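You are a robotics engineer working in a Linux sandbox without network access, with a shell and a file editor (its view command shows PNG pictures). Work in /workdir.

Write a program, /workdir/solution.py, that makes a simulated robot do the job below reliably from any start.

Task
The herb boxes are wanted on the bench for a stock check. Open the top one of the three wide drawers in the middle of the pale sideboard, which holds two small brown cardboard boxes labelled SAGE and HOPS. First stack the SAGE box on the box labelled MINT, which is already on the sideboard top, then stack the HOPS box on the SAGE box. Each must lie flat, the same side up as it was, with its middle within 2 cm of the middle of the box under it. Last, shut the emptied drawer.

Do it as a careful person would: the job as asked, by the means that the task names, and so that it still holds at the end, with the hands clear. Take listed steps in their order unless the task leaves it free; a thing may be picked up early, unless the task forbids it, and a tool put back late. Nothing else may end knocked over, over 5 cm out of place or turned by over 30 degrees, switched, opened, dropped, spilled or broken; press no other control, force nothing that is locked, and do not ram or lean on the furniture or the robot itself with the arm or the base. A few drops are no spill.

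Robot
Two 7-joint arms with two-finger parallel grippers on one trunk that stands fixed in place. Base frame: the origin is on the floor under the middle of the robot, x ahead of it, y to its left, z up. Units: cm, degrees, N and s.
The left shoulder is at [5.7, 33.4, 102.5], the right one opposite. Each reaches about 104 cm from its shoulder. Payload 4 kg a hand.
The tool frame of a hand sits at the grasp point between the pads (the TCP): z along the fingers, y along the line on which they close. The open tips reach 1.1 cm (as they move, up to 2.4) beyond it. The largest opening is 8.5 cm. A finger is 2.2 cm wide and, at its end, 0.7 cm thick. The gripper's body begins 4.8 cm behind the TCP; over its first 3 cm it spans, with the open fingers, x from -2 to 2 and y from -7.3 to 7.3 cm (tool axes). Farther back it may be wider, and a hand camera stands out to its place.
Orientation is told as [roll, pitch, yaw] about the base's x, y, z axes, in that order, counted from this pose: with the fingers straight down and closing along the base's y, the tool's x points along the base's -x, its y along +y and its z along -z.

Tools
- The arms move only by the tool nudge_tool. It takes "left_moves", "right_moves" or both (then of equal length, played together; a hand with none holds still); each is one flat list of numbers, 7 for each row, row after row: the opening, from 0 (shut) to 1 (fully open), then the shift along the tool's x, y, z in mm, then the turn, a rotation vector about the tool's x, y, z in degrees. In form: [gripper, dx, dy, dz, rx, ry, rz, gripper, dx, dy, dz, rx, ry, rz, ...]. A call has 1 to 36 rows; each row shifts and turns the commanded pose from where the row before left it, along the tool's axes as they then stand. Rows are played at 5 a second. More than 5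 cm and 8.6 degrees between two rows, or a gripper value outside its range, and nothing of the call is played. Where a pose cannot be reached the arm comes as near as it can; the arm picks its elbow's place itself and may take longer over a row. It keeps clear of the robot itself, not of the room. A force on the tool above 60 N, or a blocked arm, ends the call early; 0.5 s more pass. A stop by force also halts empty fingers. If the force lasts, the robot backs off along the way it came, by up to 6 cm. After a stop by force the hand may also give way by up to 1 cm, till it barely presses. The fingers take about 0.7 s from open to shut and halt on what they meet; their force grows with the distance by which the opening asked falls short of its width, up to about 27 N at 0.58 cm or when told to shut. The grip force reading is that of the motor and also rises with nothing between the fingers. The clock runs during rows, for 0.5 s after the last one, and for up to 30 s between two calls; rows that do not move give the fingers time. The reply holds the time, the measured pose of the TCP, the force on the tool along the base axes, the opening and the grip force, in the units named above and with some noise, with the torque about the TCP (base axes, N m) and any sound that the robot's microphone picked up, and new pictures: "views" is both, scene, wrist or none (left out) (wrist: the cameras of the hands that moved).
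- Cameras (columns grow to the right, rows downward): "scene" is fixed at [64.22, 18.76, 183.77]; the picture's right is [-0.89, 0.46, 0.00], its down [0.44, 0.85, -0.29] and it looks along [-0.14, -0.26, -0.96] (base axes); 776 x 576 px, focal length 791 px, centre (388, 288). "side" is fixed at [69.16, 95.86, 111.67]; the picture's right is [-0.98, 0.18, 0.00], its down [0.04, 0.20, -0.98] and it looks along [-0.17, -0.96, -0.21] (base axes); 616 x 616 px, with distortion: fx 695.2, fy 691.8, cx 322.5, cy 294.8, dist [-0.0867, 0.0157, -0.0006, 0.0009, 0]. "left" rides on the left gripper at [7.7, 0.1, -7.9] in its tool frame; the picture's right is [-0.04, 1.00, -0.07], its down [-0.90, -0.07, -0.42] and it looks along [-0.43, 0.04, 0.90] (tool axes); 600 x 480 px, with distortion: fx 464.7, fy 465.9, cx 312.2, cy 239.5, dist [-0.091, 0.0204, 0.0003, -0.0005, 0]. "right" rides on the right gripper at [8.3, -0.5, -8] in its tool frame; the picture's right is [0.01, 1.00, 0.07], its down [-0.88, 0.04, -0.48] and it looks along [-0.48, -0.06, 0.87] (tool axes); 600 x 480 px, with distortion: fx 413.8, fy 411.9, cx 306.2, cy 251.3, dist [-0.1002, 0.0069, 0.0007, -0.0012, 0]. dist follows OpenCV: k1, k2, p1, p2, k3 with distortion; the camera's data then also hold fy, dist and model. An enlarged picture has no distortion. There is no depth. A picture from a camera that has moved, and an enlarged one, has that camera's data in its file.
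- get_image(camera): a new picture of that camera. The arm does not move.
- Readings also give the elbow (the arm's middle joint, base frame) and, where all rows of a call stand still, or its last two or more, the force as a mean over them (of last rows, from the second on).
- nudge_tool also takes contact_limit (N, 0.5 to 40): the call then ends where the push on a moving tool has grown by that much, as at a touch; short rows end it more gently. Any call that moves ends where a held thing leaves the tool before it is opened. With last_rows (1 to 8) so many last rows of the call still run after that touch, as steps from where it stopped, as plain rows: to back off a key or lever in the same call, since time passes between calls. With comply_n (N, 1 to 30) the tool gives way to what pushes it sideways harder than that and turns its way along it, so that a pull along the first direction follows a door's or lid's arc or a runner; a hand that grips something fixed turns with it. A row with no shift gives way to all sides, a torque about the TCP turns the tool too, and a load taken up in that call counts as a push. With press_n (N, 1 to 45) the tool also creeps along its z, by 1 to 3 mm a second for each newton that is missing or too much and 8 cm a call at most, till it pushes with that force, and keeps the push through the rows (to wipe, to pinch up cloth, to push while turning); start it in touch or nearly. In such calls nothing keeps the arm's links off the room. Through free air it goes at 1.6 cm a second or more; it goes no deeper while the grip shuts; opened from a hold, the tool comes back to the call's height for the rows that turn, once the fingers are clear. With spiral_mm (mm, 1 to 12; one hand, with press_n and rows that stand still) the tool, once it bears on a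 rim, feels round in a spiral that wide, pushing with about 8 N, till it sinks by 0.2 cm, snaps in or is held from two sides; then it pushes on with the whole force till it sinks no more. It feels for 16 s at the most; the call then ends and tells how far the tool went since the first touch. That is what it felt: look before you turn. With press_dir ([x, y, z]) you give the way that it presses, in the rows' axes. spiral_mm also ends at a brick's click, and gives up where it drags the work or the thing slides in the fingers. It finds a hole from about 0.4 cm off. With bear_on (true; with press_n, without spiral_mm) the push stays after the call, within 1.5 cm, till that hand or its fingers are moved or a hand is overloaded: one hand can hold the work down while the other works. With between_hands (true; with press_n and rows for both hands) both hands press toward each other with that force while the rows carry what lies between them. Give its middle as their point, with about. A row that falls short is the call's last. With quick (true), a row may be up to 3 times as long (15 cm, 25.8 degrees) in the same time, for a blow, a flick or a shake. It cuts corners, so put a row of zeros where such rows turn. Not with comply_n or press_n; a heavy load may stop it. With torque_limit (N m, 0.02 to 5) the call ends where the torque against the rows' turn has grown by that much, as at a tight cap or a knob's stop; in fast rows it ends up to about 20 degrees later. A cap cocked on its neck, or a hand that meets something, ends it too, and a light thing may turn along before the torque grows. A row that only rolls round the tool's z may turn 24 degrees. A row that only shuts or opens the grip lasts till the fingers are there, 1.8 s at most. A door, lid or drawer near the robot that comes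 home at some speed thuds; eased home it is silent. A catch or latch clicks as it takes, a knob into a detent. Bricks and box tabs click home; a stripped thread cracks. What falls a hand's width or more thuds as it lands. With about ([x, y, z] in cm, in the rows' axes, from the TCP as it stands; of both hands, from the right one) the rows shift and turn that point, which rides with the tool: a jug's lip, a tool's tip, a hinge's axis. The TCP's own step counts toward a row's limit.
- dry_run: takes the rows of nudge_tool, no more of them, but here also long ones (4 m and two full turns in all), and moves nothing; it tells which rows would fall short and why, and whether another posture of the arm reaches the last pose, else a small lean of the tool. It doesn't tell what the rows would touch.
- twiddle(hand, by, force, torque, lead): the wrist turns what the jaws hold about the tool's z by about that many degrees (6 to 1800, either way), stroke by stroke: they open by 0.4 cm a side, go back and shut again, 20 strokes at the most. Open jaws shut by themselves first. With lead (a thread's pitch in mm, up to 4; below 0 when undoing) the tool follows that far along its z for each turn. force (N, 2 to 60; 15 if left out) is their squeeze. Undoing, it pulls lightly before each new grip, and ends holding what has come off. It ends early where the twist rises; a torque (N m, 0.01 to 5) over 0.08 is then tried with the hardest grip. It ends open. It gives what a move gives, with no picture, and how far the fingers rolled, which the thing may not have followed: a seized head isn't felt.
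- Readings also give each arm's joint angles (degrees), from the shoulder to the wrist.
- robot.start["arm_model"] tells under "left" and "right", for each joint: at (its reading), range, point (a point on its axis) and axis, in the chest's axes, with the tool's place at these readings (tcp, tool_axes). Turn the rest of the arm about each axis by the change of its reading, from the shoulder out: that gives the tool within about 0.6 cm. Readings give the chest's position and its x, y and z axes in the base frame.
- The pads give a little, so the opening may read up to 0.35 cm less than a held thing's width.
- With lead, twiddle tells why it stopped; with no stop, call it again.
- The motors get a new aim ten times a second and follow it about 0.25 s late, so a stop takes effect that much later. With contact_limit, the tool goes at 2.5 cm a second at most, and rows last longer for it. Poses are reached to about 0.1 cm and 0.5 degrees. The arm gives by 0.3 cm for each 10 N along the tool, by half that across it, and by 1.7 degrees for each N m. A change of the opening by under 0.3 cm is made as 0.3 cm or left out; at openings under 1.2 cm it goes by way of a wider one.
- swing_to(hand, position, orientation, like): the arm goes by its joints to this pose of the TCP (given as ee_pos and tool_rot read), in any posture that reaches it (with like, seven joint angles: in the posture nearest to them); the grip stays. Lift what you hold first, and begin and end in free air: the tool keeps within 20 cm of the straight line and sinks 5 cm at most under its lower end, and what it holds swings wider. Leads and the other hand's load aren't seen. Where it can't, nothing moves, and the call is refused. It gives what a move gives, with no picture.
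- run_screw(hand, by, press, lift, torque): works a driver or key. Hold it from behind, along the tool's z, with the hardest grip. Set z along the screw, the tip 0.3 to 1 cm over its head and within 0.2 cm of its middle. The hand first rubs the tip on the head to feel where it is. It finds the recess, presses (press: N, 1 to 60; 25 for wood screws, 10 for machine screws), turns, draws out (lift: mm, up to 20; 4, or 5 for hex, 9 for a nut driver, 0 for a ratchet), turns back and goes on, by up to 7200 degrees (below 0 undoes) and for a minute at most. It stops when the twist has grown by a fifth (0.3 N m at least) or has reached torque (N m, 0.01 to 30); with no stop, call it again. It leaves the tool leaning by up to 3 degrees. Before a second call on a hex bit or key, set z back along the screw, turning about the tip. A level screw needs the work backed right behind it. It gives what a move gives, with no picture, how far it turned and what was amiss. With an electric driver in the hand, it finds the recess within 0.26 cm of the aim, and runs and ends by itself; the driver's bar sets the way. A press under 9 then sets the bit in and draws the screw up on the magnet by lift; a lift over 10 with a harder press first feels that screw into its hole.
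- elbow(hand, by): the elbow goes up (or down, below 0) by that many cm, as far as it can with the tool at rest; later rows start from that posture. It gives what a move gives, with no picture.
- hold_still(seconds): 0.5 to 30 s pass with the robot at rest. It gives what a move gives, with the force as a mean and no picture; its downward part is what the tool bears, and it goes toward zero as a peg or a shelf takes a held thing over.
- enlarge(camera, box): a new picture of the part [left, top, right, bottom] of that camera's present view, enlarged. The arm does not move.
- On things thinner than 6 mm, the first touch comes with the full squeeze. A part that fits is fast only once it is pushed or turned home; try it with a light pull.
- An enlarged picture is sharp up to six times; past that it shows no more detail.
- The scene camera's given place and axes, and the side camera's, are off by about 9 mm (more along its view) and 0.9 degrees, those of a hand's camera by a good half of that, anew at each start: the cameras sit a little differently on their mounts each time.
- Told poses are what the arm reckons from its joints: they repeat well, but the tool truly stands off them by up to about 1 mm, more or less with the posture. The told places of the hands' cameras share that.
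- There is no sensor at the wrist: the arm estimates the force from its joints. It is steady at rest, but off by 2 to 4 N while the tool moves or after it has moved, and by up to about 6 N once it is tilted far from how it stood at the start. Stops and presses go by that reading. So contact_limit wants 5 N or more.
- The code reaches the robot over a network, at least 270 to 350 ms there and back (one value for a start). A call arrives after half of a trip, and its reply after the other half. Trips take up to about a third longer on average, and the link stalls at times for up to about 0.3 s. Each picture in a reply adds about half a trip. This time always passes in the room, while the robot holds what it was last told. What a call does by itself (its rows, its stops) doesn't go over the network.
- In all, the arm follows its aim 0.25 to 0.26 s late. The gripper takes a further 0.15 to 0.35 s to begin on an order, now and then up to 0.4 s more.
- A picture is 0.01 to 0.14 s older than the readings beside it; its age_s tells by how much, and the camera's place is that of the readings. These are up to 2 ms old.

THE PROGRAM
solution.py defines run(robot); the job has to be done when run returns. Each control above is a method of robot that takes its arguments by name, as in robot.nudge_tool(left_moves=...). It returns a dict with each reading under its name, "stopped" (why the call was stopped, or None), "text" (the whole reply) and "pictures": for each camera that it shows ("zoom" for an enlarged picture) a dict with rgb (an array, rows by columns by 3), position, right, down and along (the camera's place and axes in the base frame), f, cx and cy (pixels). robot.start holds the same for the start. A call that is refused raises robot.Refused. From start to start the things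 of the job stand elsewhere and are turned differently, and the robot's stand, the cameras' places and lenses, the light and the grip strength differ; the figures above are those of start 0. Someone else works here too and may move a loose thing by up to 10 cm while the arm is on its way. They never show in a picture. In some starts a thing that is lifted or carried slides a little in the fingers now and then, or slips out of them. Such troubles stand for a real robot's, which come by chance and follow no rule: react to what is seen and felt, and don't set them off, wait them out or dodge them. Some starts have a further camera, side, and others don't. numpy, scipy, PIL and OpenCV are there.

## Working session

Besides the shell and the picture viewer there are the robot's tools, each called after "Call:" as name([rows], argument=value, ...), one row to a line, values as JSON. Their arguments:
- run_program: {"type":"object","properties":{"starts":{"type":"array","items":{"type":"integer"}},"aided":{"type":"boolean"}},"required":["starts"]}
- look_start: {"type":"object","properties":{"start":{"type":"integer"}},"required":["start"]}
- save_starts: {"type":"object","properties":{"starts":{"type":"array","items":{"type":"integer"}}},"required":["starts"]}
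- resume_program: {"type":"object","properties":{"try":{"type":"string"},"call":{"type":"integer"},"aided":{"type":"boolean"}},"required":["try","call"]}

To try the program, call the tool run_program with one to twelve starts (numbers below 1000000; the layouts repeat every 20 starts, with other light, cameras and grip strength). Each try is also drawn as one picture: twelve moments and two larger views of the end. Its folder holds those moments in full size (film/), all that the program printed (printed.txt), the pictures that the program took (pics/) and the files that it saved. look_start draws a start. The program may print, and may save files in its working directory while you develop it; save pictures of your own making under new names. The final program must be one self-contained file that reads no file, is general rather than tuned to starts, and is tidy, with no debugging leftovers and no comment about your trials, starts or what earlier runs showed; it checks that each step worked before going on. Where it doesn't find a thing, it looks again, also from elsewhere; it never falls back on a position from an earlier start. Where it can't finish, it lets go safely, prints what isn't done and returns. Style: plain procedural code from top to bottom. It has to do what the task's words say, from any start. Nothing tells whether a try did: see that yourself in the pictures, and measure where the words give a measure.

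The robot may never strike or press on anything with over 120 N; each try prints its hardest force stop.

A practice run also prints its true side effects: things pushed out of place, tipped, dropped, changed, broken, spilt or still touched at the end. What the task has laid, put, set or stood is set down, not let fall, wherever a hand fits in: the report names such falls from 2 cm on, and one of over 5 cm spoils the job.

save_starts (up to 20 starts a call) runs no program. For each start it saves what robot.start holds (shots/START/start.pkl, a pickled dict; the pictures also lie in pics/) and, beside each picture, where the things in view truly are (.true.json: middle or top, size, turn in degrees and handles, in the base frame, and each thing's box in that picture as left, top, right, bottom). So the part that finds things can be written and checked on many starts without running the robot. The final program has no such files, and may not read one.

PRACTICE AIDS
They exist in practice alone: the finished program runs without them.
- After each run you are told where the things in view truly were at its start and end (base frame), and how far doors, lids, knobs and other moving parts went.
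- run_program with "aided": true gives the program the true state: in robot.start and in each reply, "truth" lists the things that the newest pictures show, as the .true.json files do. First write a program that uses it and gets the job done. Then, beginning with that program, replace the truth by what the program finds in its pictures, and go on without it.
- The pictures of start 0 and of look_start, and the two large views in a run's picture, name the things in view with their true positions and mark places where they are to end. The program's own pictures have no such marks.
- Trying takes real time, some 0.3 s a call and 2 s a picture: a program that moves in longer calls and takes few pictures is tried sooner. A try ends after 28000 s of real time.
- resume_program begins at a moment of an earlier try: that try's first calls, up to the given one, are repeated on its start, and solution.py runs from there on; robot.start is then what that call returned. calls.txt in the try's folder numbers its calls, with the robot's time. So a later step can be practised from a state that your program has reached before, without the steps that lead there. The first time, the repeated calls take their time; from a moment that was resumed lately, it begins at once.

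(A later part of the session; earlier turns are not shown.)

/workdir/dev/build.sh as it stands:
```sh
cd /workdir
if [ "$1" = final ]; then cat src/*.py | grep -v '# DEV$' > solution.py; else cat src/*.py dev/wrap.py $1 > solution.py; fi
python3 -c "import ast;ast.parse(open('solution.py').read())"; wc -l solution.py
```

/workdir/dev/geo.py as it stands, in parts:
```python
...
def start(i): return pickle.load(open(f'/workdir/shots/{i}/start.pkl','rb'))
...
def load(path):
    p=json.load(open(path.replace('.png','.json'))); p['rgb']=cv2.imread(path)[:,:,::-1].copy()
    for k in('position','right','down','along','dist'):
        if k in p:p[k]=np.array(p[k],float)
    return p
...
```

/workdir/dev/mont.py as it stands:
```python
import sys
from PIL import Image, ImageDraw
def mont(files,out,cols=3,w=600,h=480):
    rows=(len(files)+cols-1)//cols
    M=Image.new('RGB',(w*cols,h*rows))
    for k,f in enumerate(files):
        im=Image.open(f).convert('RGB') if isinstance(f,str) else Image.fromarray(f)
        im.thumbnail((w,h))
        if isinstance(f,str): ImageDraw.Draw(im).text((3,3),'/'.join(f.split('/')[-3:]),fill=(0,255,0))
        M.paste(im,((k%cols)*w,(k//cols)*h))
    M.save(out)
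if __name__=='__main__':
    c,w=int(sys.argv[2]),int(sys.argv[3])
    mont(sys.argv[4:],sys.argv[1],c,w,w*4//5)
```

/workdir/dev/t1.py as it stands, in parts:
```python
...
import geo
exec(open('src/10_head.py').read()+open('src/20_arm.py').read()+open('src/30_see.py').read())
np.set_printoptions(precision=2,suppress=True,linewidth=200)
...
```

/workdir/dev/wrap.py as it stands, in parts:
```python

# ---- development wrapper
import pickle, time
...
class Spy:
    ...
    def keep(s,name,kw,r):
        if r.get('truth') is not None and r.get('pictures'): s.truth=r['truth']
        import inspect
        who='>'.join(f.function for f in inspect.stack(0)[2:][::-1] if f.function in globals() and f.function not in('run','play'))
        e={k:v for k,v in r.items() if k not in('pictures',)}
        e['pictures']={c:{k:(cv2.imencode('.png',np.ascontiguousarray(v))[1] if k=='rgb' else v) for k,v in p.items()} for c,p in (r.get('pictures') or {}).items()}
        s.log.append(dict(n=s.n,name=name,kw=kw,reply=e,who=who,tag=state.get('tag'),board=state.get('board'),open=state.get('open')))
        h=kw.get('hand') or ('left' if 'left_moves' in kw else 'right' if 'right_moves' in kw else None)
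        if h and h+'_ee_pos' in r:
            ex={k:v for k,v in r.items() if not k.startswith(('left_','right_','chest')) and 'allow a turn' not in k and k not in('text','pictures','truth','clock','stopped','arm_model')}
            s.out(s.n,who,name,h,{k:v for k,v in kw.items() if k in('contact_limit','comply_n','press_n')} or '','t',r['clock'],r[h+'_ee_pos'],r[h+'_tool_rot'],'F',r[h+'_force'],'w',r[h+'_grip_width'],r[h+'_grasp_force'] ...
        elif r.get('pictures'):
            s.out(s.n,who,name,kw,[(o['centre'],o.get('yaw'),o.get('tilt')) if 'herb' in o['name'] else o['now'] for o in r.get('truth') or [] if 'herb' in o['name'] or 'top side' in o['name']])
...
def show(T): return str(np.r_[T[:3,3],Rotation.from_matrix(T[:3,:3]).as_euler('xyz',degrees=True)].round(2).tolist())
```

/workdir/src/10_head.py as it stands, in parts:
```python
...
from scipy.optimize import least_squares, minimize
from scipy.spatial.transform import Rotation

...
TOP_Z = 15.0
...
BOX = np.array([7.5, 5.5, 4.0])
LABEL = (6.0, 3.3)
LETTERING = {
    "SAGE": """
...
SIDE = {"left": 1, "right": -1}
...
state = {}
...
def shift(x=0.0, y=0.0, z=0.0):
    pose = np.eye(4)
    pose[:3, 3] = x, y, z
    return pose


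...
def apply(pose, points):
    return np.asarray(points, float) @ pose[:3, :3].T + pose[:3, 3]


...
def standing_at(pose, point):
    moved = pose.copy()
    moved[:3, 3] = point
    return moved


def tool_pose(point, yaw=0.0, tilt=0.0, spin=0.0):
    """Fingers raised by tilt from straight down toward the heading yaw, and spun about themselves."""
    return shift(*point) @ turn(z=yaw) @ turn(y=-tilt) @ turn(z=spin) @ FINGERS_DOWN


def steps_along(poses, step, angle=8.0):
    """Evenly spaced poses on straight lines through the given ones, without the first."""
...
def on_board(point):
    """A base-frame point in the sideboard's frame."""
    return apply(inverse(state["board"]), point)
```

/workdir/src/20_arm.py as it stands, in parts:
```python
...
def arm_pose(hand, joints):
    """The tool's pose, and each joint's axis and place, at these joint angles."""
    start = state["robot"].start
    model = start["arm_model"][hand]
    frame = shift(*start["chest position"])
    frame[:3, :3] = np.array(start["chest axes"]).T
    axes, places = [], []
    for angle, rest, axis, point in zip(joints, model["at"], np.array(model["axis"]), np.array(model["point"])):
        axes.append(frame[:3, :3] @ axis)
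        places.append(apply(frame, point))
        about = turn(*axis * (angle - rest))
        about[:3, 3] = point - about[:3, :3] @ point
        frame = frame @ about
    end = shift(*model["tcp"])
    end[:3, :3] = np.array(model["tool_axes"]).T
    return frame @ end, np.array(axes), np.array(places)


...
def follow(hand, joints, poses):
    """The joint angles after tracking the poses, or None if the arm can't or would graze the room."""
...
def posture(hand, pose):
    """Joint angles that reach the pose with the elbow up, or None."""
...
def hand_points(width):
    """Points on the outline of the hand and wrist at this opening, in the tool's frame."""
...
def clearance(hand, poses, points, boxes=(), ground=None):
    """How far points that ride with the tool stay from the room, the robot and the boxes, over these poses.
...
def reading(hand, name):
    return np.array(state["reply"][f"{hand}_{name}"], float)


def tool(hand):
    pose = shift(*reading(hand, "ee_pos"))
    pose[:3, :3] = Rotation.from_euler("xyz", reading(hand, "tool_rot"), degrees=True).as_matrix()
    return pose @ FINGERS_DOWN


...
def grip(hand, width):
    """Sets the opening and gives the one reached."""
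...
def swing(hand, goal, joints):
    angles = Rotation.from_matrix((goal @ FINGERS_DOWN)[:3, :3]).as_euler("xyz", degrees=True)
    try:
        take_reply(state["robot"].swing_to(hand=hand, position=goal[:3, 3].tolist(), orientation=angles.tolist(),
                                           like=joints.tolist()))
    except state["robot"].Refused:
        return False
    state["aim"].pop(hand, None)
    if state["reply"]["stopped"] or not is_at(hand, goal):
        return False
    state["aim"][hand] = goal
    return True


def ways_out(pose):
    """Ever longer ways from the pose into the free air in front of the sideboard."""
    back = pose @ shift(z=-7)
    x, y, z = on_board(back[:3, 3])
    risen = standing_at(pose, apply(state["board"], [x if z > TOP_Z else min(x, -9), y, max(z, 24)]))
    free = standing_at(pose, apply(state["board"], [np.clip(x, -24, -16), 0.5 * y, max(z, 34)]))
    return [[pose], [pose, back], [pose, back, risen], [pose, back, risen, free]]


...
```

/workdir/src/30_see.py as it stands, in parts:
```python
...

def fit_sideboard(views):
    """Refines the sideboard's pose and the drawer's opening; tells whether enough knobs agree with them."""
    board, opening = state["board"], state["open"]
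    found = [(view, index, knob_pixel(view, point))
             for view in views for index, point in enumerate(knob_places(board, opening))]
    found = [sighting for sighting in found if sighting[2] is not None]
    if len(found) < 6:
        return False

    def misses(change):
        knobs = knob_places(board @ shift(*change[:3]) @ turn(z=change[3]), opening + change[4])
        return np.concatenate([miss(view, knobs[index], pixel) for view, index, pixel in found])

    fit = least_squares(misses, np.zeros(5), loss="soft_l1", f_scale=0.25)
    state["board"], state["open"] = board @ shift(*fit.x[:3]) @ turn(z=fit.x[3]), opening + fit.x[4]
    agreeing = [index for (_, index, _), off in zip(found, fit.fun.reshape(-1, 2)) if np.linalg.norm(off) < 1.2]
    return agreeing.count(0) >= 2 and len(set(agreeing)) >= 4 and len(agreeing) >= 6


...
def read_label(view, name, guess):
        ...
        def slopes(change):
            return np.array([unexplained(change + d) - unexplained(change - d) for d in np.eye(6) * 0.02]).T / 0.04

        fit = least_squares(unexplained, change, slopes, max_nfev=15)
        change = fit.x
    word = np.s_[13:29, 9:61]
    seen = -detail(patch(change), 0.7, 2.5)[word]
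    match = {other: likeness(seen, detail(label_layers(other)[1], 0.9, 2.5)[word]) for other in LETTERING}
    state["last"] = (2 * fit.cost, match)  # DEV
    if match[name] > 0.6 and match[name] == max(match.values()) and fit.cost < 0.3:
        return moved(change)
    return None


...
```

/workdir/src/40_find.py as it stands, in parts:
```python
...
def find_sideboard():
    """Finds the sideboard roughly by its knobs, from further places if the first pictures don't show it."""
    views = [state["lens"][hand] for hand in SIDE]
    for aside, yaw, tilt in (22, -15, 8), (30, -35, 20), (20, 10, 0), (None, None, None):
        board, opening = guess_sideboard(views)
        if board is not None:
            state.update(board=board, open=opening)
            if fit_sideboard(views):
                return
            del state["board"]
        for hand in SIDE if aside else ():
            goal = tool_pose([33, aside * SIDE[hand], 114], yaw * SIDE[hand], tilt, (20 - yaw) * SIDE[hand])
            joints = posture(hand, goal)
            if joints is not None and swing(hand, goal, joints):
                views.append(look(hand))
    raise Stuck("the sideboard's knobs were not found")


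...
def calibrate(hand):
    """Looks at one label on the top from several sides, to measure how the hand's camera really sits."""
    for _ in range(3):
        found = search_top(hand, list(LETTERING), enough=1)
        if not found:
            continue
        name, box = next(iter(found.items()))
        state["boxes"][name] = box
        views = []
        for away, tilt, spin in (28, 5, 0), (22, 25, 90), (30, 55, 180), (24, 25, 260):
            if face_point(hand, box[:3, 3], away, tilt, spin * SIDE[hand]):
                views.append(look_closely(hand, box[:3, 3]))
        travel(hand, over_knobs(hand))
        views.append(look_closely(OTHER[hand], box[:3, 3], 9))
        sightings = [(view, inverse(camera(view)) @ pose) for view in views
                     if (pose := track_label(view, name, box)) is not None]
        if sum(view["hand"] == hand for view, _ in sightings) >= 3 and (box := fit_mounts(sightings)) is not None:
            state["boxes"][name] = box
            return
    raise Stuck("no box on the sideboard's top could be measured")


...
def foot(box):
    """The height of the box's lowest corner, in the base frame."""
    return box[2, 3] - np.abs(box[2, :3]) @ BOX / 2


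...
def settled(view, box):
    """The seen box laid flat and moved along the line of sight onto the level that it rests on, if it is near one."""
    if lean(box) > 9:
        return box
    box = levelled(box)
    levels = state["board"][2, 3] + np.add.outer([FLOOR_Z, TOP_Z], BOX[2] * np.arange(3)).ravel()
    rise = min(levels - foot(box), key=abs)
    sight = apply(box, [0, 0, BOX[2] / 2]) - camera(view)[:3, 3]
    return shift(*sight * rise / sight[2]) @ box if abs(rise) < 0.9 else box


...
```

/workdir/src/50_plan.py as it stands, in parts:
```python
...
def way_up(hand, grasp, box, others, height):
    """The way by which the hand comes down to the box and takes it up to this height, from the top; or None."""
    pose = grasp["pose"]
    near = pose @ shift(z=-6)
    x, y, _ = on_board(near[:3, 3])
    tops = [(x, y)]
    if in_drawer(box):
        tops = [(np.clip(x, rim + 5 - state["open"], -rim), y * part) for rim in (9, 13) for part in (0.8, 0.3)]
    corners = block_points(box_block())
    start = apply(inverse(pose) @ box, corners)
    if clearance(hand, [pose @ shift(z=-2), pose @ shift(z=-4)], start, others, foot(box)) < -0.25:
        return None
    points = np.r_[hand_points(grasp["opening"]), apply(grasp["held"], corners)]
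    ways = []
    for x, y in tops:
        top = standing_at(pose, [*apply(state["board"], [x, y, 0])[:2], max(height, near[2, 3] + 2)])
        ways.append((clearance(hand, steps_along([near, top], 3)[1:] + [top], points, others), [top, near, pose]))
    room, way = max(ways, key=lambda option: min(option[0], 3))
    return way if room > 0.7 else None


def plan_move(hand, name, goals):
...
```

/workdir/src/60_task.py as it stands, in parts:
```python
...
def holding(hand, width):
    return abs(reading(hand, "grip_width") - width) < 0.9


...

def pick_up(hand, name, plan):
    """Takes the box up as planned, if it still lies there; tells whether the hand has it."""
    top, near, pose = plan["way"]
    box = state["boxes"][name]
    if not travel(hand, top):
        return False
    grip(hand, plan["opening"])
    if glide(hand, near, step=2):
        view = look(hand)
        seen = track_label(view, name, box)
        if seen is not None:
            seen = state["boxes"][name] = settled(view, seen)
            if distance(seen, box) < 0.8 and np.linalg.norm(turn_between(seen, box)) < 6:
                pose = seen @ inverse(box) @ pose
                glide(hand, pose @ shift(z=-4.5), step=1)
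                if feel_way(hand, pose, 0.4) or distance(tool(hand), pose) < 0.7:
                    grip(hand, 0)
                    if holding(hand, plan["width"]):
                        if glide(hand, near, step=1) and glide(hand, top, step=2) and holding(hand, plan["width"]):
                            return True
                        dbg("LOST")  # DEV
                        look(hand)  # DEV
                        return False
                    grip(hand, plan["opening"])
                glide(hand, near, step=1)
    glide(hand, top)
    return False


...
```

```bash
cd /workdir && for s in 0 1 2; do echo == $s; tail -12 runs/005_start$s/log.txt | cut -c1-300; done
```

```text
== 0
14 measure_sideboard>travel>swing swing_to right  t 59.6 [55.47, -5.51, 85.9] [-0.1, -40.0, -0.8] F [1.1, -0.8, 0.1] w 8.52 0.1 q [ 42  36  -1 113  91  27  53] ('like', array([ 43,  36,   0, 114,  91,  26,  52]))  
15 measure_sideboard>travel>glide nudge_tool right  t 61.2 [59.96, -5.53, 80.53] [-0.1, -40.0, -0.9] F [0.0, -0.7, -0.3] w 8.52 0.1 q [ 39  45   0 108 102  25  44]   
16 measure_sideboard>look get_image {'camera': 'right'} [0.0, ([80.0, -2.1, 87.6], -135.0, 0)]
   # board [67.69, -5.73, 71.12, 0.0, 0.0, -0.25] 0.32094255071363864
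17 open_drawer>pull_knob>travel>swing swing_to right  t 63.0 [59.61, -5.65, 80.39] [-0.1, -40.0, -0.4] F [1.2, 0.6, 0.0] w 8.52 0.1 q [ 39  45   0 109 104  25  42] ('like', array([ 39,  45,   0, 109, 105,  25,  41]))  
18 open_drawer>pull_knob>glide nudge_tool right  t 64.6 [64.67, -5.72, 74.26] [-0.1, -40.0, -0.4] F [0.2, -0.9, -0.2] w 8.52 0.1 q [ 35  55  -1 100 112  25  37]   
19 open_drawer>pull_knob>feel_way>glide nudge_tool right {'contact_limit': 10} t 67.2 [67.24, -5.72, 71.25] [-0.1, -40.0, -0.4] F [0.1, -0.4, -0.7] w 8.52 0.0 q [ 33  60  -1  95 114  24  37]   
20 open_drawer>pull_knob>grip nudge_tool right  t 69.3 [67.25, -5.77, 71.26] [-0.2, -40.1, -0.5] F [-0.4, -2.0, -0.5] w 3.4 26.8 q [ 33  60  -1  95 114  24  37]   
21 open_drawer>pull_knob>glide nudge_tool right {'comply_n': 12} t 75.7 [35.16, -5.36, 71.26] [1.0, -41.0, -1.2] F [13.6, 3.1, -1.3] w 3.4 27.0 q [ 55  60 -22 134 115  63  -6]   
22 open_drawer>pull_knob>grip nudge_tool right  t 78.2 [35.14, -5.35, 71.25] [1.0, -40.9, -1.2] F [0.9, -0.4, -1.4] w 8.52 0.0 q [ 55  60 -22 134 115  63  -6]   
23 open_drawer>pull_knob>glide nudge_tool right  t 80.2 [31.91, -5.61, 82.24] [0.8, -40.2, -0.5] F [0.4, -1.4, 0.3] w 8.52 0.0 q [ 56  39 -29 138  94  57  12]   
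cpu 8.73939222
== 1
   # mint [64.23, -2.06, 87.18, 0.0, 0.0, -120.04]
13 measure_sideboard>look get_image {'camera': 'right'} [5.44, ([62.8, 0.5, 62.7], -129.0, 0), ([64.2, -2.0, 87.2], -120.0, 0), ([74.0, -15.5, 62.7], 56.0, 0)]
14 measure_sideboard>travel>swing swing_to right  t 62.7 [41.32, -6.42, 80.08] [-0.2, -40.2, 2.9] F [0.0, 0.1, -0.2] w 8.5 0.0 q [ 58  39  -1 135 117  38   9] ('like', array([ 59,  39,   0, 135, 117,  37,   9]))  
15 measure_sideboard>look get_image {'camera': 'right'} [5.44, ([62.8, 0.5, 62.7], -129.0, 0), ([64.2, -2.0, 87.2], -120.0, 0), ([74.0, -15.5, 62.7], 56.0, 0)]
   # board [54.8, -6.17, 70.48, 0.0, 0.0, 1.88] 5.608275944269177
16 open_drawer>pull_knob>glide nudge_tool right  t 65.1 [46.55, -6.44, 73.66] [0.0, -40.1, 1.7] F [1.0, 0.7, -0.1] w 8.5 0.1 q [ 50  51  -2 128 129  41   2]   
17 open_drawer>pull_knob>feel_way>glide nudge_tool right {'contact_limit': 10} t 67.8 [49.04, -6.41, 70.61] [0.0, -40.1, 1.7] F [0.7, -0.4, 0.5] w 8.5 0.1 q [ 47  57  -2 124 133  42   1]   
18 open_drawer>pull_knob>grip nudge_tool right  t 70.5 [49.0, -6.29, 70.64] [0.3, -40.1, 1.8] F [0.7, 2.5, 0.4] w 3.39 28.6 q [ 47  57  -2 124 134  42   1]   
19 open_drawer>pull_knob>glide nudge_tool right {'comply_n': 12} t 73.9 [34.97, -6.79, 70.62] [0.8, -40.8, 1.2] F [10.9, 3.3, -1.0] w 3.39 28.8 q [ 61  60 -12 138 122  58 -14]   
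20 open_drawer>pull_knob>grip nudge_tool right  t 76.4 [34.98, -6.81, 70.63] [0.9, -40.7, 1.2] F [1.0, 0.5, -0.7] w 8.5 0.1 q [ 61  60 -12 138 123  58 -14]   
21 open_drawer>pull_knob>glide nudge_tool right  t 78.5 [31.8, -6.86, 81.67] [0.0, -39.9, 1.9] F [1.6, -0.3, -0.1] w 8.5 0.1 q [ 64  37 -16 141  99  49   8]   
cpu 8.361459177
== 2
14 measure_sideboard>travel>swing swing_to right  t 60.3 [45.0, -0.4, 85.4] [-0.1, -40.1, 1.8] F [-1.1, 2.4, -0.2] w 8.53 0.1 q [ 58  34  -2 120  88  34  43] ('like', array([ 59,  34,   0, 120,  87,  33,  43]))  
15 measure_sideboard>travel>glide nudge_tool right  t 61.8 [49.59, -0.24, 80.01] [-0.1, -40.1, 1.7] F [-1.9, 3.5, 0.5] w 8.53 0.0 q [ 54  43   0 116 101  31  33]   
16 measure_sideboard>look get_image {'camera': 'right'} [0.0, ([65.2, 1.8, 87.8], 109.0, 0)]
   # board [57.71, -0.64, 70.95, 0.0, 0.0, 2.05] 0.27861642627601857
17 open_drawer>pull_knob>travel>swing swing_to right  t 63.7 [49.62, -0.91, 80.26] [-0.1, -40.1, 2.3] F [-2.3, 3.2, -0.3] w 8.53 0.1 q [ 53  43   0 117 104  31  31] ('like', array([ 53,  43,   0, 117, 103,  31,  31]))  
18 open_drawer>pull_knob>glide nudge_tool right  t 65.3 [54.8, -0.77, 74.11] [-0.1, -40.1, 2.2] F [-1.8, 2.0, 0.8] w 8.53 0.1 q [ 47  53   0 110 114  30  25]   
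19 open_drawer>pull_knob>feel_way>glide nudge_tool right {'contact_limit': 10} t 68.1 [57.34, -0.75, 71.05] [-0.1, -40.1, 2.2] F [-1.9, 1.5, 0.7] w 8.53 0.0 q [ 45  58   0 106 118  30  23]   
20 open_drawer>pull_knob>grip nudge_tool right  t 70.1 [57.31, -0.55, 71.08] [0.0, -40.2, 2.0] F [-0.4, 4.8, 0.1] w 3.4 24.8 q [ 45  58   0 106 118  30  23]   
21 open_drawer>pull_knob>glide nudge_tool right {'comply_n': 12} t 75.0 [35.29, -1.18, 71.11] [0.8, -40.8, 1.1] F [15.3, 10.0, -0.5] w 3.4 24.7 q [ 63  58 -14 128 112  54  -2]   
22 open_drawer>pull_knob>grip nudge_tool right  t 77.4 [35.3, -1.2, 71.11] [0.8, -40.8, 1.1] F [-0.9, 1.9, -0.4] w 8.53 0.1 q [ 63  58 -14 128 112  54  -2]   
23 open_drawer>pull_knob>glide nudge_tool right  t 79.7 [31.88, -1.51, 82.17] [0.0, -39.8, 2.2] F [-0.3, 2.5, 0.1] w 8.53 0.1 q [ 64  38 -20 131  90  50  19]   
cpu 9.226949328
```

```bash
cd /workdir && sed -n 60,70p runs/005_start4/calls.txt | cut -c1-150; cat > solution.py <<'E'
def run(robot):
    def g(w,n=3):
        r=robot.nudge_tool(left_moves=[w/8.5,0,0,0,0,0,0]*n)
        print(w,r['left_grip_width'],r['left_grasp_force'],r['left_force'],r.get('heard'),r['stopped'],r['clock'])
        return r
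    for w in (5.5,5.4,5.3,5.2,5.1,5.0,4.9,4.8,4.7,4.6,4.4):
        g(6.0); r=g(w)
        if w==5.2: print(r['text'])
        if r.get('heard'): break
E
python3 - <<'E'
import json,glob
for s in (0,1,2,4,5):
    t=json.load(open(glob.glob(f'/workdir/shots/{s}/pics/*scene.true.json')[0]))
    t=t if isinstance(t,list) else t.get('things',t)
    for o in t:
        if 'top side' in o['name'] or 'mint' in o['name']: print(s,{k:v for k,v in o.items() if k!='box'})
E
```

```text
60 176.8 s enlarge
61 180.5 s swing_to
62 182.1 s nudge_tool
63 186.1 s nudge_tool
64 186.4 s get_image
65 187.9 s nudge_tool
66 191.1 s nudge_tool
67 192.9 s nudge_tool
68 194.9 s nudge_tool
69 198.9 s nudge_tool
70 199.2 s get_image
0 {'name': 'top sideboard drawer', 'centre': [85.3, -6.0, 67.3], 'handles': [[68.0, -5.8, 70.6]], 'moves': 'slides', 'axis': [-1.0, 0.01, 0.0], 'now': 0.0, 'shut_open': [0.0, 34.8]}
1 {'name': 'top sideboard drawer', 'centre': [66.8, -5.6, 66.9], 'handles': [[49.4, -6.3, 70.2]], 'moves': 'slides', 'axis': [-1.0, -0.04, 0.0], 'now': 5.44, 'shut_open': [0.0, 34.8]}
2 {'name': 'top sideboard drawer', 'centre': [74.9, -0.1, 67.5], 'handles': [[57.6, -0.6, 70.8]], 'moves': 'slides', 'axis': [-1.0, -0.03, 0.0], 'now': 0.0, 'shut_open': [0.0, 34.8]}
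4 {'name': 'top sideboard drawer', 'centre': [74.1, -0.4, 67.5], 'handles': [[56.9, 1.4, 70.8]], 'moves': 'slides', 'axis': [-0.99, 0.1, 0.0], 'now': 5.35, 'shut_open': [0.0, 34.8]}
5 {'name': 'top sideboard drawer', 'centre': [80.9, 11.1, 68.5], 'handles': [[63.6, 9.4, 71.8]], 'moves': 'slides', 'axis': [-1.0, -0.1, 0.0], 'now': 3.61, 'shut_open': [0.0, 34.8]}
```

Call:
resume_program(try="005_start4", call=66)

```text
start 4: the program ran to its end; ended at 233 s after 22 calls; force stops 0; side effects: herb hops broken; herb hops is still touched; picture: runs/006_start4/film.png
truly, at the start (base frame, cm): top sideboard drawer middle [74.1, -0.4, 67.5], slid to 5.35 (shut 0.0, open 34.8); dried herb box middle [84.4, 6.9, 63.3], turned 4.0 degrees; dried herb box middle [76.7, 4.7, 87.8], turned -117.0 degrees; dried herb box middle [86.1, -3.2, 63.3], turned 11.0 degrees; left hot plate heat dial middle [67.6, -22.3, 90.1], turned to 210.0 degrees (shut 210.0, open 0.0); right hot plate heat dial middle [65.2, -45.2, 90.1], turned to 210.0 degrees (shut 210.0, open 0.0)
truly, at the end (base frame, cm): top sideboard drawer middle [46.2, 2.5, 67.5], slid to 33.42 (shut 0.0, open 34.8); dried herb box middle [76.4, 4.2, 91.8], turned -117.0 degrees; dried herb box middle [76.8, 4.7, 87.8], turned -117.0 degrees; dried herb box middle [58.4, -0.2, 63.3], turned 11.0 degrees; middle sideboard drawer middle [79.5, -0.9, 41.9], slid to 0.0 (shut 0.0, open 34.8); left hot plate heat dial middle [67.6, -22.3, 90.1], turned to 210.0 degrees (shut 210.0, open 0.0); right hot plate heat dial middle [65.2, -45.2, 90.1], turned to 210.0 degrees (shut 210.0, open 0.0); right sideboard door middle [61.4, -38.6, 45.2], turned to 0.0 degrees (shut 0.0, open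 108.0)
truly, parts that move: top sideboard drawer slides from 0 (shut) to 348 (open) mm: 53.5 at the start, 53.5 to 334.2 on the way, 334.2 at the end; left hot plate heat dial turns from 210 (shut) to 0 (open) degrees: 210 at the start, 210 to 210 on the way, 210 at the end; right hot plate heat dial turns from 210 (shut) to 0 (open) degrees: 210 at the start, 210 to 210 on the way, 210 at the end; corks drawer slides from 0 (shut) to 125 (open) mm: 0 at the start, 0 to 0 on the way, 0 at the end; vials drawer slides from 0 (shut) to 125 (open) mm: 0 at the start, 0 to 0 on the way, 0 at the end; caps drawer slides from 0 (shut) to 125 (open) mm: 0 at the start, 0 to 0 on the way, 0 at the end; droppers drawer slides from 0 (shut) to 125 (open) mm: 0 at the start, 0 to 0 on the way, 0 at the end; tins drawer slides from 0 (shut) to 125 (open) mm: 0 at the start, 0 to 0 on the way, 0 at the end
6.0 6.05 0.1 [-0.7, -2.3, 0.9] None None 192.9
5.5 5.52 0.1 [-0.6, -2.3, 0.8] None None 194.7
6.0 6.05 0.1 [-0.8, -2.3, 0.8] None None 196.6
5.4 5.48 1.6 [-0.8, -2.1, 0.8] None None 198.3
6.0 6.09 0.1 [-0.8, -2.3, 0.9] None None 200.1
5.3 5.27 0.2 [-0.2, -1.9, -0.6] None stopped in row 3 (left hand): the held thing left the tool; the commanded pose is now the measured one 202.6
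6.0 6.01 0.1 [0.0, -2.0, -0.5] None None 204.4
5.2 5.27 1.9 [-0.2, -2.1, -0.2] None None 206.0
clock: 206.0
left_ee_pos: [56.62, -0.58, 65.11]
left_tool_rot: [0.1, -30.2, 10.9]
left_force: [-0.2, -2.1, -0.2]
left_mean force: [-0.11, -1.99, -0.34]
left_moment: [0.29, -0.2, 0.28]
left_grip_width: 5.27
left_grasp_force: 1.9
left_joint angles: [57.2, 65.7, 18.4, 91.8, 47.6, 13.3, 72.0]
left_elbow: [27.3, 1.01, 119.59]
right_ee_pos: [45.4, -33.72, 119.2]
right_tool_rot: [-0.3, 67.8, -136.7]
right_force: [-2.9, 0.4, 2.3]
right_mean force: [-2.93, 0.43, 2.26]
right_moment: [-0.5, -0.14, 0.0]
right_grip_width: 8.53
right_grasp_force: 0.1
right_joint angles: [-36.2, -1.2, 11.5, 117.0, -69.1, 81.6, 114.4]
right_elbow: [5.1, -32.97, 144.62]
left joints allow a turn about the tool's z of: [120.0, -350.0]
chest position: [0.01, 0.0, 102.48]
chest axes: [[1.0, 0.0, 0.0], [0.0, 1.0, 0.0], [0.0, 0.0, 1.0]]
head pan, tilt: [-1.8, 53.3]
6.0 5.96 0.0 [-0.1, -2.0, -0.5] None None 207.8
5.1 5.25 4.5 [-0.2, -2.2, 0.0] None None 209.4
6.0 6.05 0.0 [-0.1, -2.0, -0.4] None None 211.3
5.0 5.21 7.6 [-0.2, -2.0, 0.3] None None 213.3
6.0 6.05 0.0 [-0.1, -2.1, -0.4] None None 215.1
4.9 5.21 11.1 [0.0, -1.8, 2.3] None None 216.9
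6.0 6.05 0.0 [-0.2, -1.5, -0.4] None None 218.7
4.8 5.17 13.6 [-0.3, -1.5, -0.4] None None 220.6
6.0 6.09 0.1 [-0.3, -1.4, -0.4] None None 222.4
4.7 5.17 15.8 [0.1, -1.8, 2.2] None None 224.7
6.0 6.09 0.1 [-0.9, -1.7, -0.4] None None 226.5
4.6 5.12 15.8 [-1.6, -2.2, 1.6] None None 228.9
6.0 6.05 0.0 [-0.9, -2.4, -0.2] None None 230.8
4.4 4.91 17.0 [-0.8, -2.8, 2.8] crack None 233.1
```

```bash
cd /workdir && cat > dev/replay.py <<'E'
"""replay(run_dir, upto=None, src=None) -> namespace of the program after replaying logged replies"""
import pickle, glob, cv2, numpy as np, sys
np.set_printoptions(precision=2,suppress=True,linewidth=200)
class End(BaseException): pass
def decode(e):
    r=dict(e['reply']); r['pictures']={c:{k:(cv2.imdecode(v,1) if k=='rgb' else v) for k,v in p.items()} for c,p in r['pictures'].items()}
    return r
def loadlog(d): return pickle.load(open(f'/workdir/runs/{d}/log.pkl','rb'))
class Fake:
    class Refused(Exception): pass
    def __init__(s,log,upto): s.log={e['n']:e for e in log}; s.start=decode(log[0]); s.n=0; s.upto=upto or log[-1]['n']
    def out(s,*a): print(*a)
    def __getattr__(s,name):
        def call(**kw):
            s.n+=1
            if s.n>s.upto: s.n-=1; print('END at',name,{k:(np.round(v,1) if k in('position','orientation','like') else '') for k,v in kw.items()}); raise End()
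            if s.n not in s.log: raise s.Refused('logged')
            e=s.log[s.n]
            if e['name']!=name: print('DIVERGED',s.n,name,e['name']); raise End()
            return decode(e)
        return call
def source(d=None):
    if d:
        t=open(f'/workdir/runs/{d}/solution.py').read(); return t.split('# ---- development wrapper')[0]
    return ''.join(open(f).read() for f in sorted(glob.glob('/workdir/src/*.py')))
def space(d=None,quiet=False):
    ns={}; exec(compile(source(d),'sol','exec'),ns)
    R=ns['Rotation']
    ns['show']=lambda T: str(np.r_[T[:3,3],R.from_matrix(T[:3,:3]).as_euler('xyz',degrees=True)].round(2).tolist())
    ns['dbg']=(lambda *a:None) if quiet else (lambda *a: print('   #',*a))
    return ns
def replay(d,upto=None,own=True,quiet=True):
    """own: run the try's own code, then hand its state to the present code"""
    ns=space(d if own else None,quiet); f=Fake(loadlog(d),upto)
    try: ns['run'](f)
    except End: pass
    new=space(); new['state'].update(ns['state']); new['fake']=f
    return new
E
cat > /tmp/a.py <<'E'
import sys; sys.path.insert(0,'/workdir/dev')
from replay import *
globals().update(replay('005_start0'))
hand='right'; print(state['open'],show(tool(hand)))
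x = max(-state["open"] - 2, 24 - state["board"][0, 3])
goal=state["board"] @ tool_pose([x, 0, 20], 0, 8, 15 * SIDE[hand])
points, boxes = hand_points(state["width"][hand]), state["boxes"].values()
for leave, arrive in itertools.product(ways_out(tool(hand)), ways_out(goal)):
    leaving, arriving = steps_along(leave, 3), steps_along(arrive[::-1], 3)
    first, second = follow(hand, reading(hand, "joint angles"), leaving), posture(hand, arrive[-1])
    if first is None or second is None or follow(hand, second, arriving) is None: print(len(leave),len(arrive),first,second); continue
    swept = [arm_pose(hand, joints)[0] for joints in np.linspace(first, second, 30)]
    print(len(leave),len(arrive),first,second,clearance(hand, swept, points, boxes),clearance(hand, leaving + swept[:1] + arriving, points, boxes))
print(state['robot'].start['arm_model'][hand]['range'])
E
python3 /tmp/a.py
```

```text
Not done: the drawer's knob was lost from sight
32.42864208633162 [31.91, -5.61, 82.24, 179.2, 40.2, 179.5]
1 1 [ 55.7  39.1 -29.4 137.5  94.   57.2  11.7] [ 50.13  17.06  -0.   114.7    8.95  43.47 108.38] 1.3638064988704208 3.649014451738942
1 2 [ 55.7  39.1 -29.4 137.5  94.   57.2  11.7] [ 51.35  10.47  -0.   108.35   7.51  56.43 109.51] 1.2943935294359348 3.649014451738942
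1 3 [ 55.7  39.1 -29.4 137.5  94.   57.2  11.7] [ 51.35  10.47  -0.   108.35   7.51  56.43 109.51] 1.2943935294359348 3.649014451738942
1 4 [ 55.7  39.1 -29.4 137.5  94.   57.2  11.7] [ 39.4   17.32  -0.    85.29   5.37  71.3  123.89] 0.396671276682536 3.649014451738942
2 1 [ 59.85  28.82 -35.31 136.42  76.89  58.74  21.62] [ 50.13  17.06  -0.   114.7    8.95  43.47 108.38] -0.508574917937846 -0.5085884008878381
2 2 [ 59.85  28.82 -35.31 136.42  76.89  58.74  21.62] [ 51.35  10.47  -0.   108.35   7.51  56.43 109.51] -0.508574917937846 -0.5085884008878381
2 3 [ 59.85  28.82 -35.31 136.42  76.89  58.74  21.62] [ 51.35  10.47  -0.   108.35   7.51  56.43 109.51] -0.508574917937846 -0.5085884008878381
2 4 [ 59.85  28.82 -35.31 136.42  76.89  58.74  21.62] [ 39.4   17.32  -0.    85.29   5.37  71.3  123.89] -0.508574917937846 -0.5085884008878381
3 1 [ 53.28  15.15 -39.75 130.6   62.04  59.86  43.68] [ 50.13  17.06  -0.   114.7    8.95  43.47 108.38] -0.5085889089404176 -0.5085889089404176
3 2 [ 53.28  15.15 -39.75 130.6   62.04  59.86  43.68] [ 51.35  10.47  -0.   108.35   7.51  56.43 109.51] -0.5085889089404176 -0.5085889089404176
3 3 [ 53.28  15.15 -39.75 130.6   62.04  59.86  43.68] [ 51.35  10.47  -0.   108.35   7.51  56.43 109.51] -0.5085889089404176 -0.5085889089404176
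3 4 [ 53.28  15.15 -39.75 130.6   62.04  59.86  43.68] [ 39.4   17.32  -0.    85.29   5.37  71.3  123.89] -0.5085889089404176 -0.5085889089404176
4 1 [ 28.8    8.85 -31.57 111.87  53.05  50.28  88.87] [ 50.13  17.06  -0.   114.7    8.95  43.47 108.38] 7.202387971574706 -0.5085884008878381
4 2 [ 28.8    8.85 -31.57 111.87  53.05  50.28  88.87] [ 51.35  10.47  -0.   108.35   7.51  56.43 109.51] 14.16553200640851 -0.5085884008878381
4 3 [ 28.8    8.85 -31.57 111.87  53.05  50.28  88.87] [ 51.35  10.47  -0.   108.35   7.51  56.43 109.51] 14.165532006408508 -0.5085884008878381
4 4 [ 28.8    8.85 -31.57 111.87  53.05  50.28  88.87] [ 39.4   17.32  -0.    85.29   5.37  71.3  123.89] 15.305125217372348 -0.5085884008878381
[[-175.0, 175.0], [-126.0, 126.0], [-175.0, 175.0], [2.0, 145.0], [-175.0, 175.0], [-117.0, 117.0], [-175.0, 175.0]]
```

```bash
cd /workdir && P=runs/005_start4/pics; python3 dev/mont.py /tmp/m.png 3 560 $P/040_left.png $P/052_left.png $P/060_left.png $P/071_left.png $P/072_zoom.png $P/080_zoom.png $P/095_left.png $P/096_zoom.png $P/104_zoom.png
```

```text
(no output)
```

View /tmp/m.png

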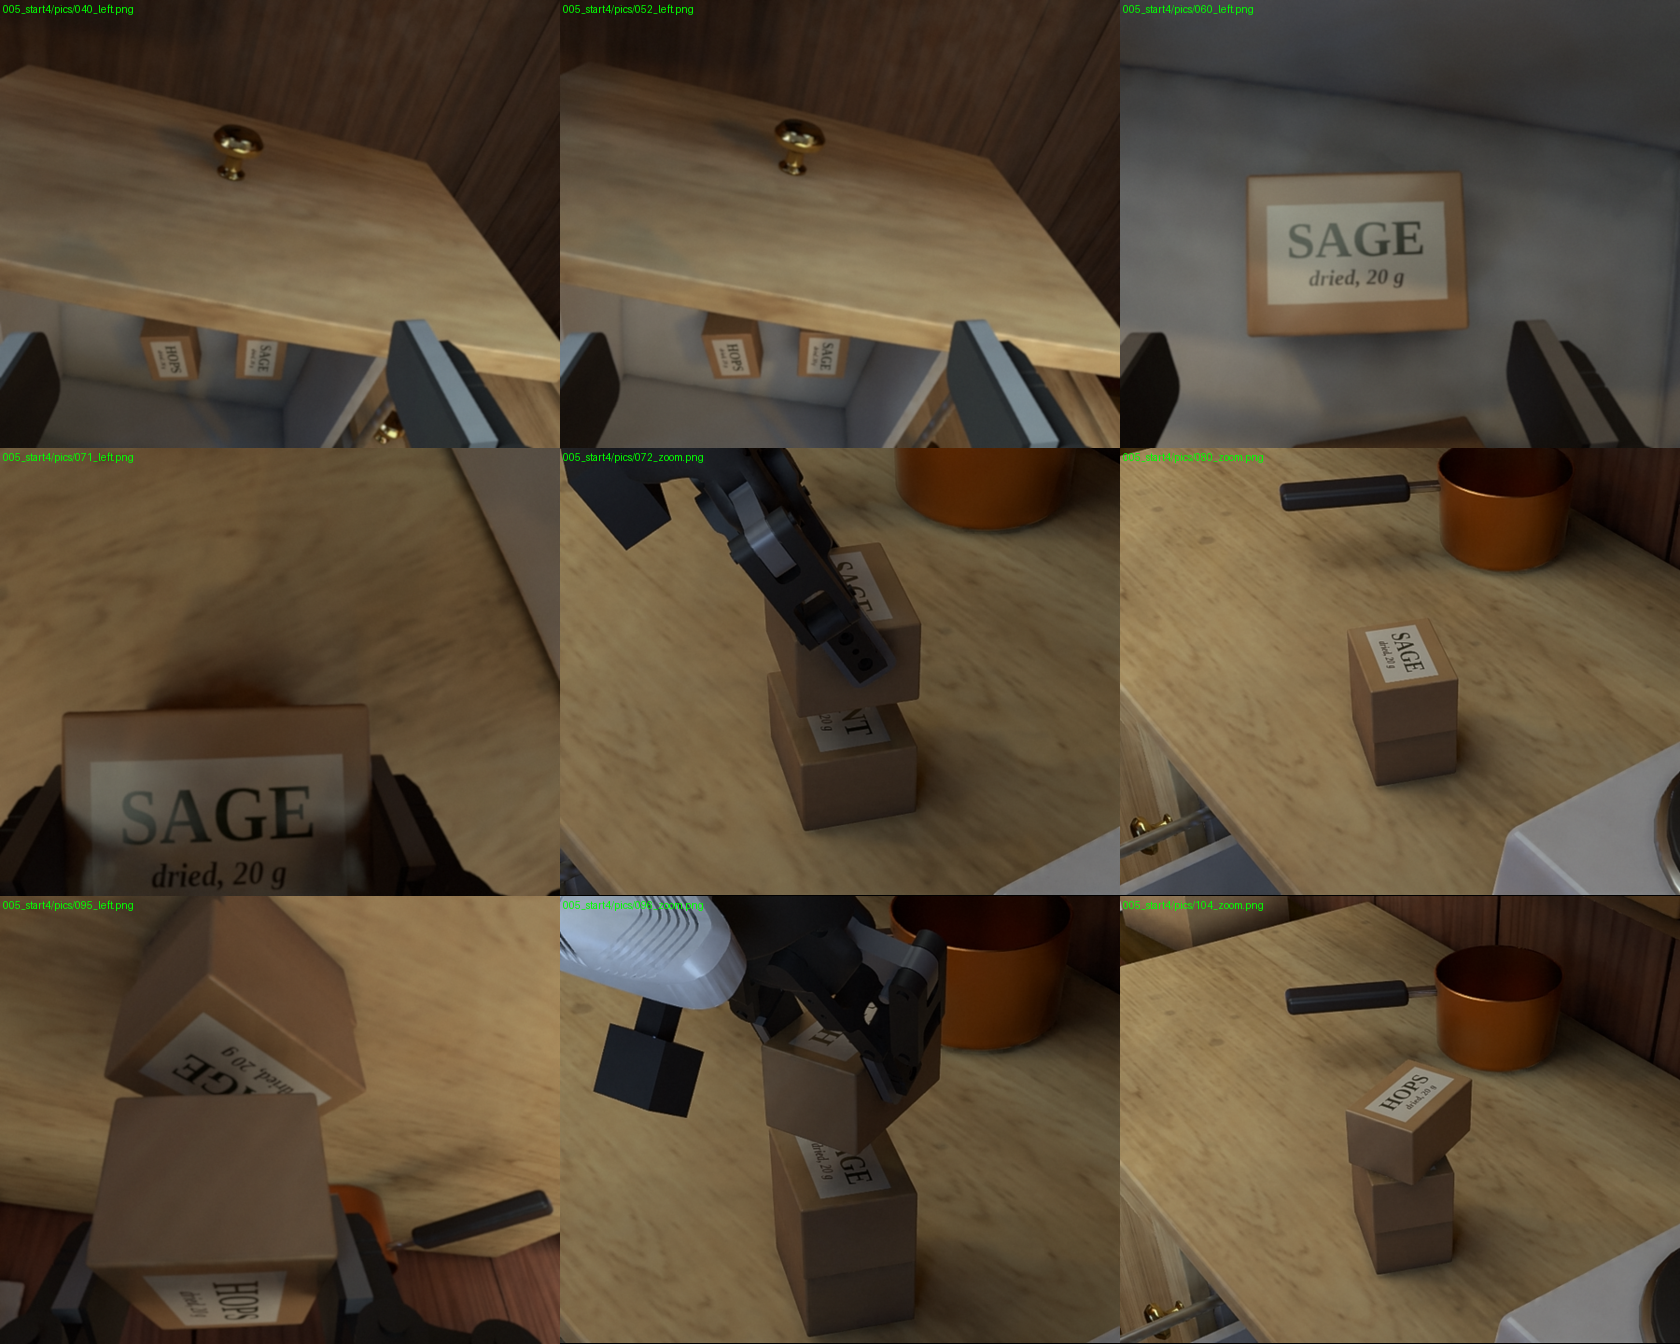

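```bash
cd /workdir && python3 - <<'E'
import re
def sub(f,a,b):
    t=open(f).read(); assert t.count(a)==1,(f,a,t.count(a)); open(f,'w').write(t.replace(a,b))
sub('src/20_arm.py','''    back = pose @ shift(z=-7)
    x, y, z = on_board(back[:3, 3])
    risen = standing_at(pose, apply(state["board"], [x if z > TOP_Z else min(x, -9), y, max(z, 24)]))
    free = standing_at(pose, apply(state["board"], [np.clip(x, -24, -16), 0.5 * y, max(z, 34)]))
    return [[pose], [pose, back], [pose, back, risen], [pose, back, risen, free]]
''','''    ways = []
    for first in [pose], [pose, pose @ shift(z=-7)]:
        x, y, z = on_board(first[-1][:3, 3])
        risen = standing_at(pose, apply(state["board"], [x if z > TOP_Z else min(x, -9), y, max(z + 3, 24)]))
        free = standing_at(pose, apply(state["board"], [np.clip(x, -24, -16), 0.5 * y, max(z, 34)]))
        ways += [first, [*first, risen], [*first, risen, free]]
    return ways
''')
sub('src/30_see.py','''def fit_sideboard(views):
    """Refines the sideboard's pose and the drawer's opening; tells whether enough knobs agree with them."""
''','''def fit_sideboard(views, keep_height=False):
    """Refines the sideboard's pose and the drawer's opening; tells whether enough knobs agree with them."""
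''')
sub('src/30_see.py','''    fit = least_squares(misses, np.zeros(5), loss="soft_l1", f_scale=0.25)
''','''    play = np.array([50, 50, 0.01 if keep_height else 50, 50, 50])
    fit = least_squares(misses, np.zeros(5), bounds=(-play, play), loss="soft_l1", f_scale=0.25)
''')
sub('src/40_find.py','''        fit_sideboard(views)
        if fit_sideboard(views):
''','''        fit_sideboard(views, keep_height=True)
        if fit_sideboard(views, keep_height=True):
''')
sub('src/40_find.py','''    views = []
    for aside in 0, 6, -6:
''','''    state["board"][2, 3] = foot(state["boxes"]["MINT"]) - TOP_Z
    views = []
    for aside in 0, 6, -6:
''')
sub('src/40_find.py','''    return shift(*sight * rise / sight[2]) @ box if abs(rise) < 0.9 else box
''','''    along = sight * rise * sight[2] / (sight[2] ** 2 + 20**2)  # from afar, the range is what is least sure
    return shift(*along[:2], rise) @ box if abs(rise) < 1.2 else box
''')
sub('src/60_task.py','''def pick_up(hand, name, plan):''','''def grip_gently(hand, width):
    """Closes on a box of this width just hard enough to carry it; tells whether the fingers feel it."""
    asked = width - 0.5
    for _ in range(4):
        grip(hand, asked + 0.8)
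        grip(hand, asked)
        force = reading(hand, "grasp_force")
        if force > 0.65 * GRIP_FORCE:
            return holding(hand, width)
        asked -= min(0.2, (GRIP_FORCE - force) / 32)
    return False


def pick_up(hand, name, plan):''')
sub('src/60_task.py','''                    grip(hand, 0)
                    if holding(hand, plan["width"]):
                        if glide''','''                    if grip_gently(hand, plan["width"]):
                        if glide''')
sub('src/10_head.py','''LABEL = (6.0, 3.3)
''','''GRIP_FORCE = 9.0
LABEL = (6.0, 3.3)
''')
sub('dev/wrap.py',"'stopped','arm_model')}","'stopped','arm_model','head pan, tilt')}")
sub('dev/wrap.py',"('STOP',r['stopped'])","('STOP',r['stopped'][:90])")
sub('src/30_see.py','''    state["last"] = (2 * fit.cost, match)  # DEV''','''    state["last"] = np.round([2 * fit.cost, *match.values()], 2)  # DEV''')
E
bash dev/build.sh
```

```text
1251 solution.py
```

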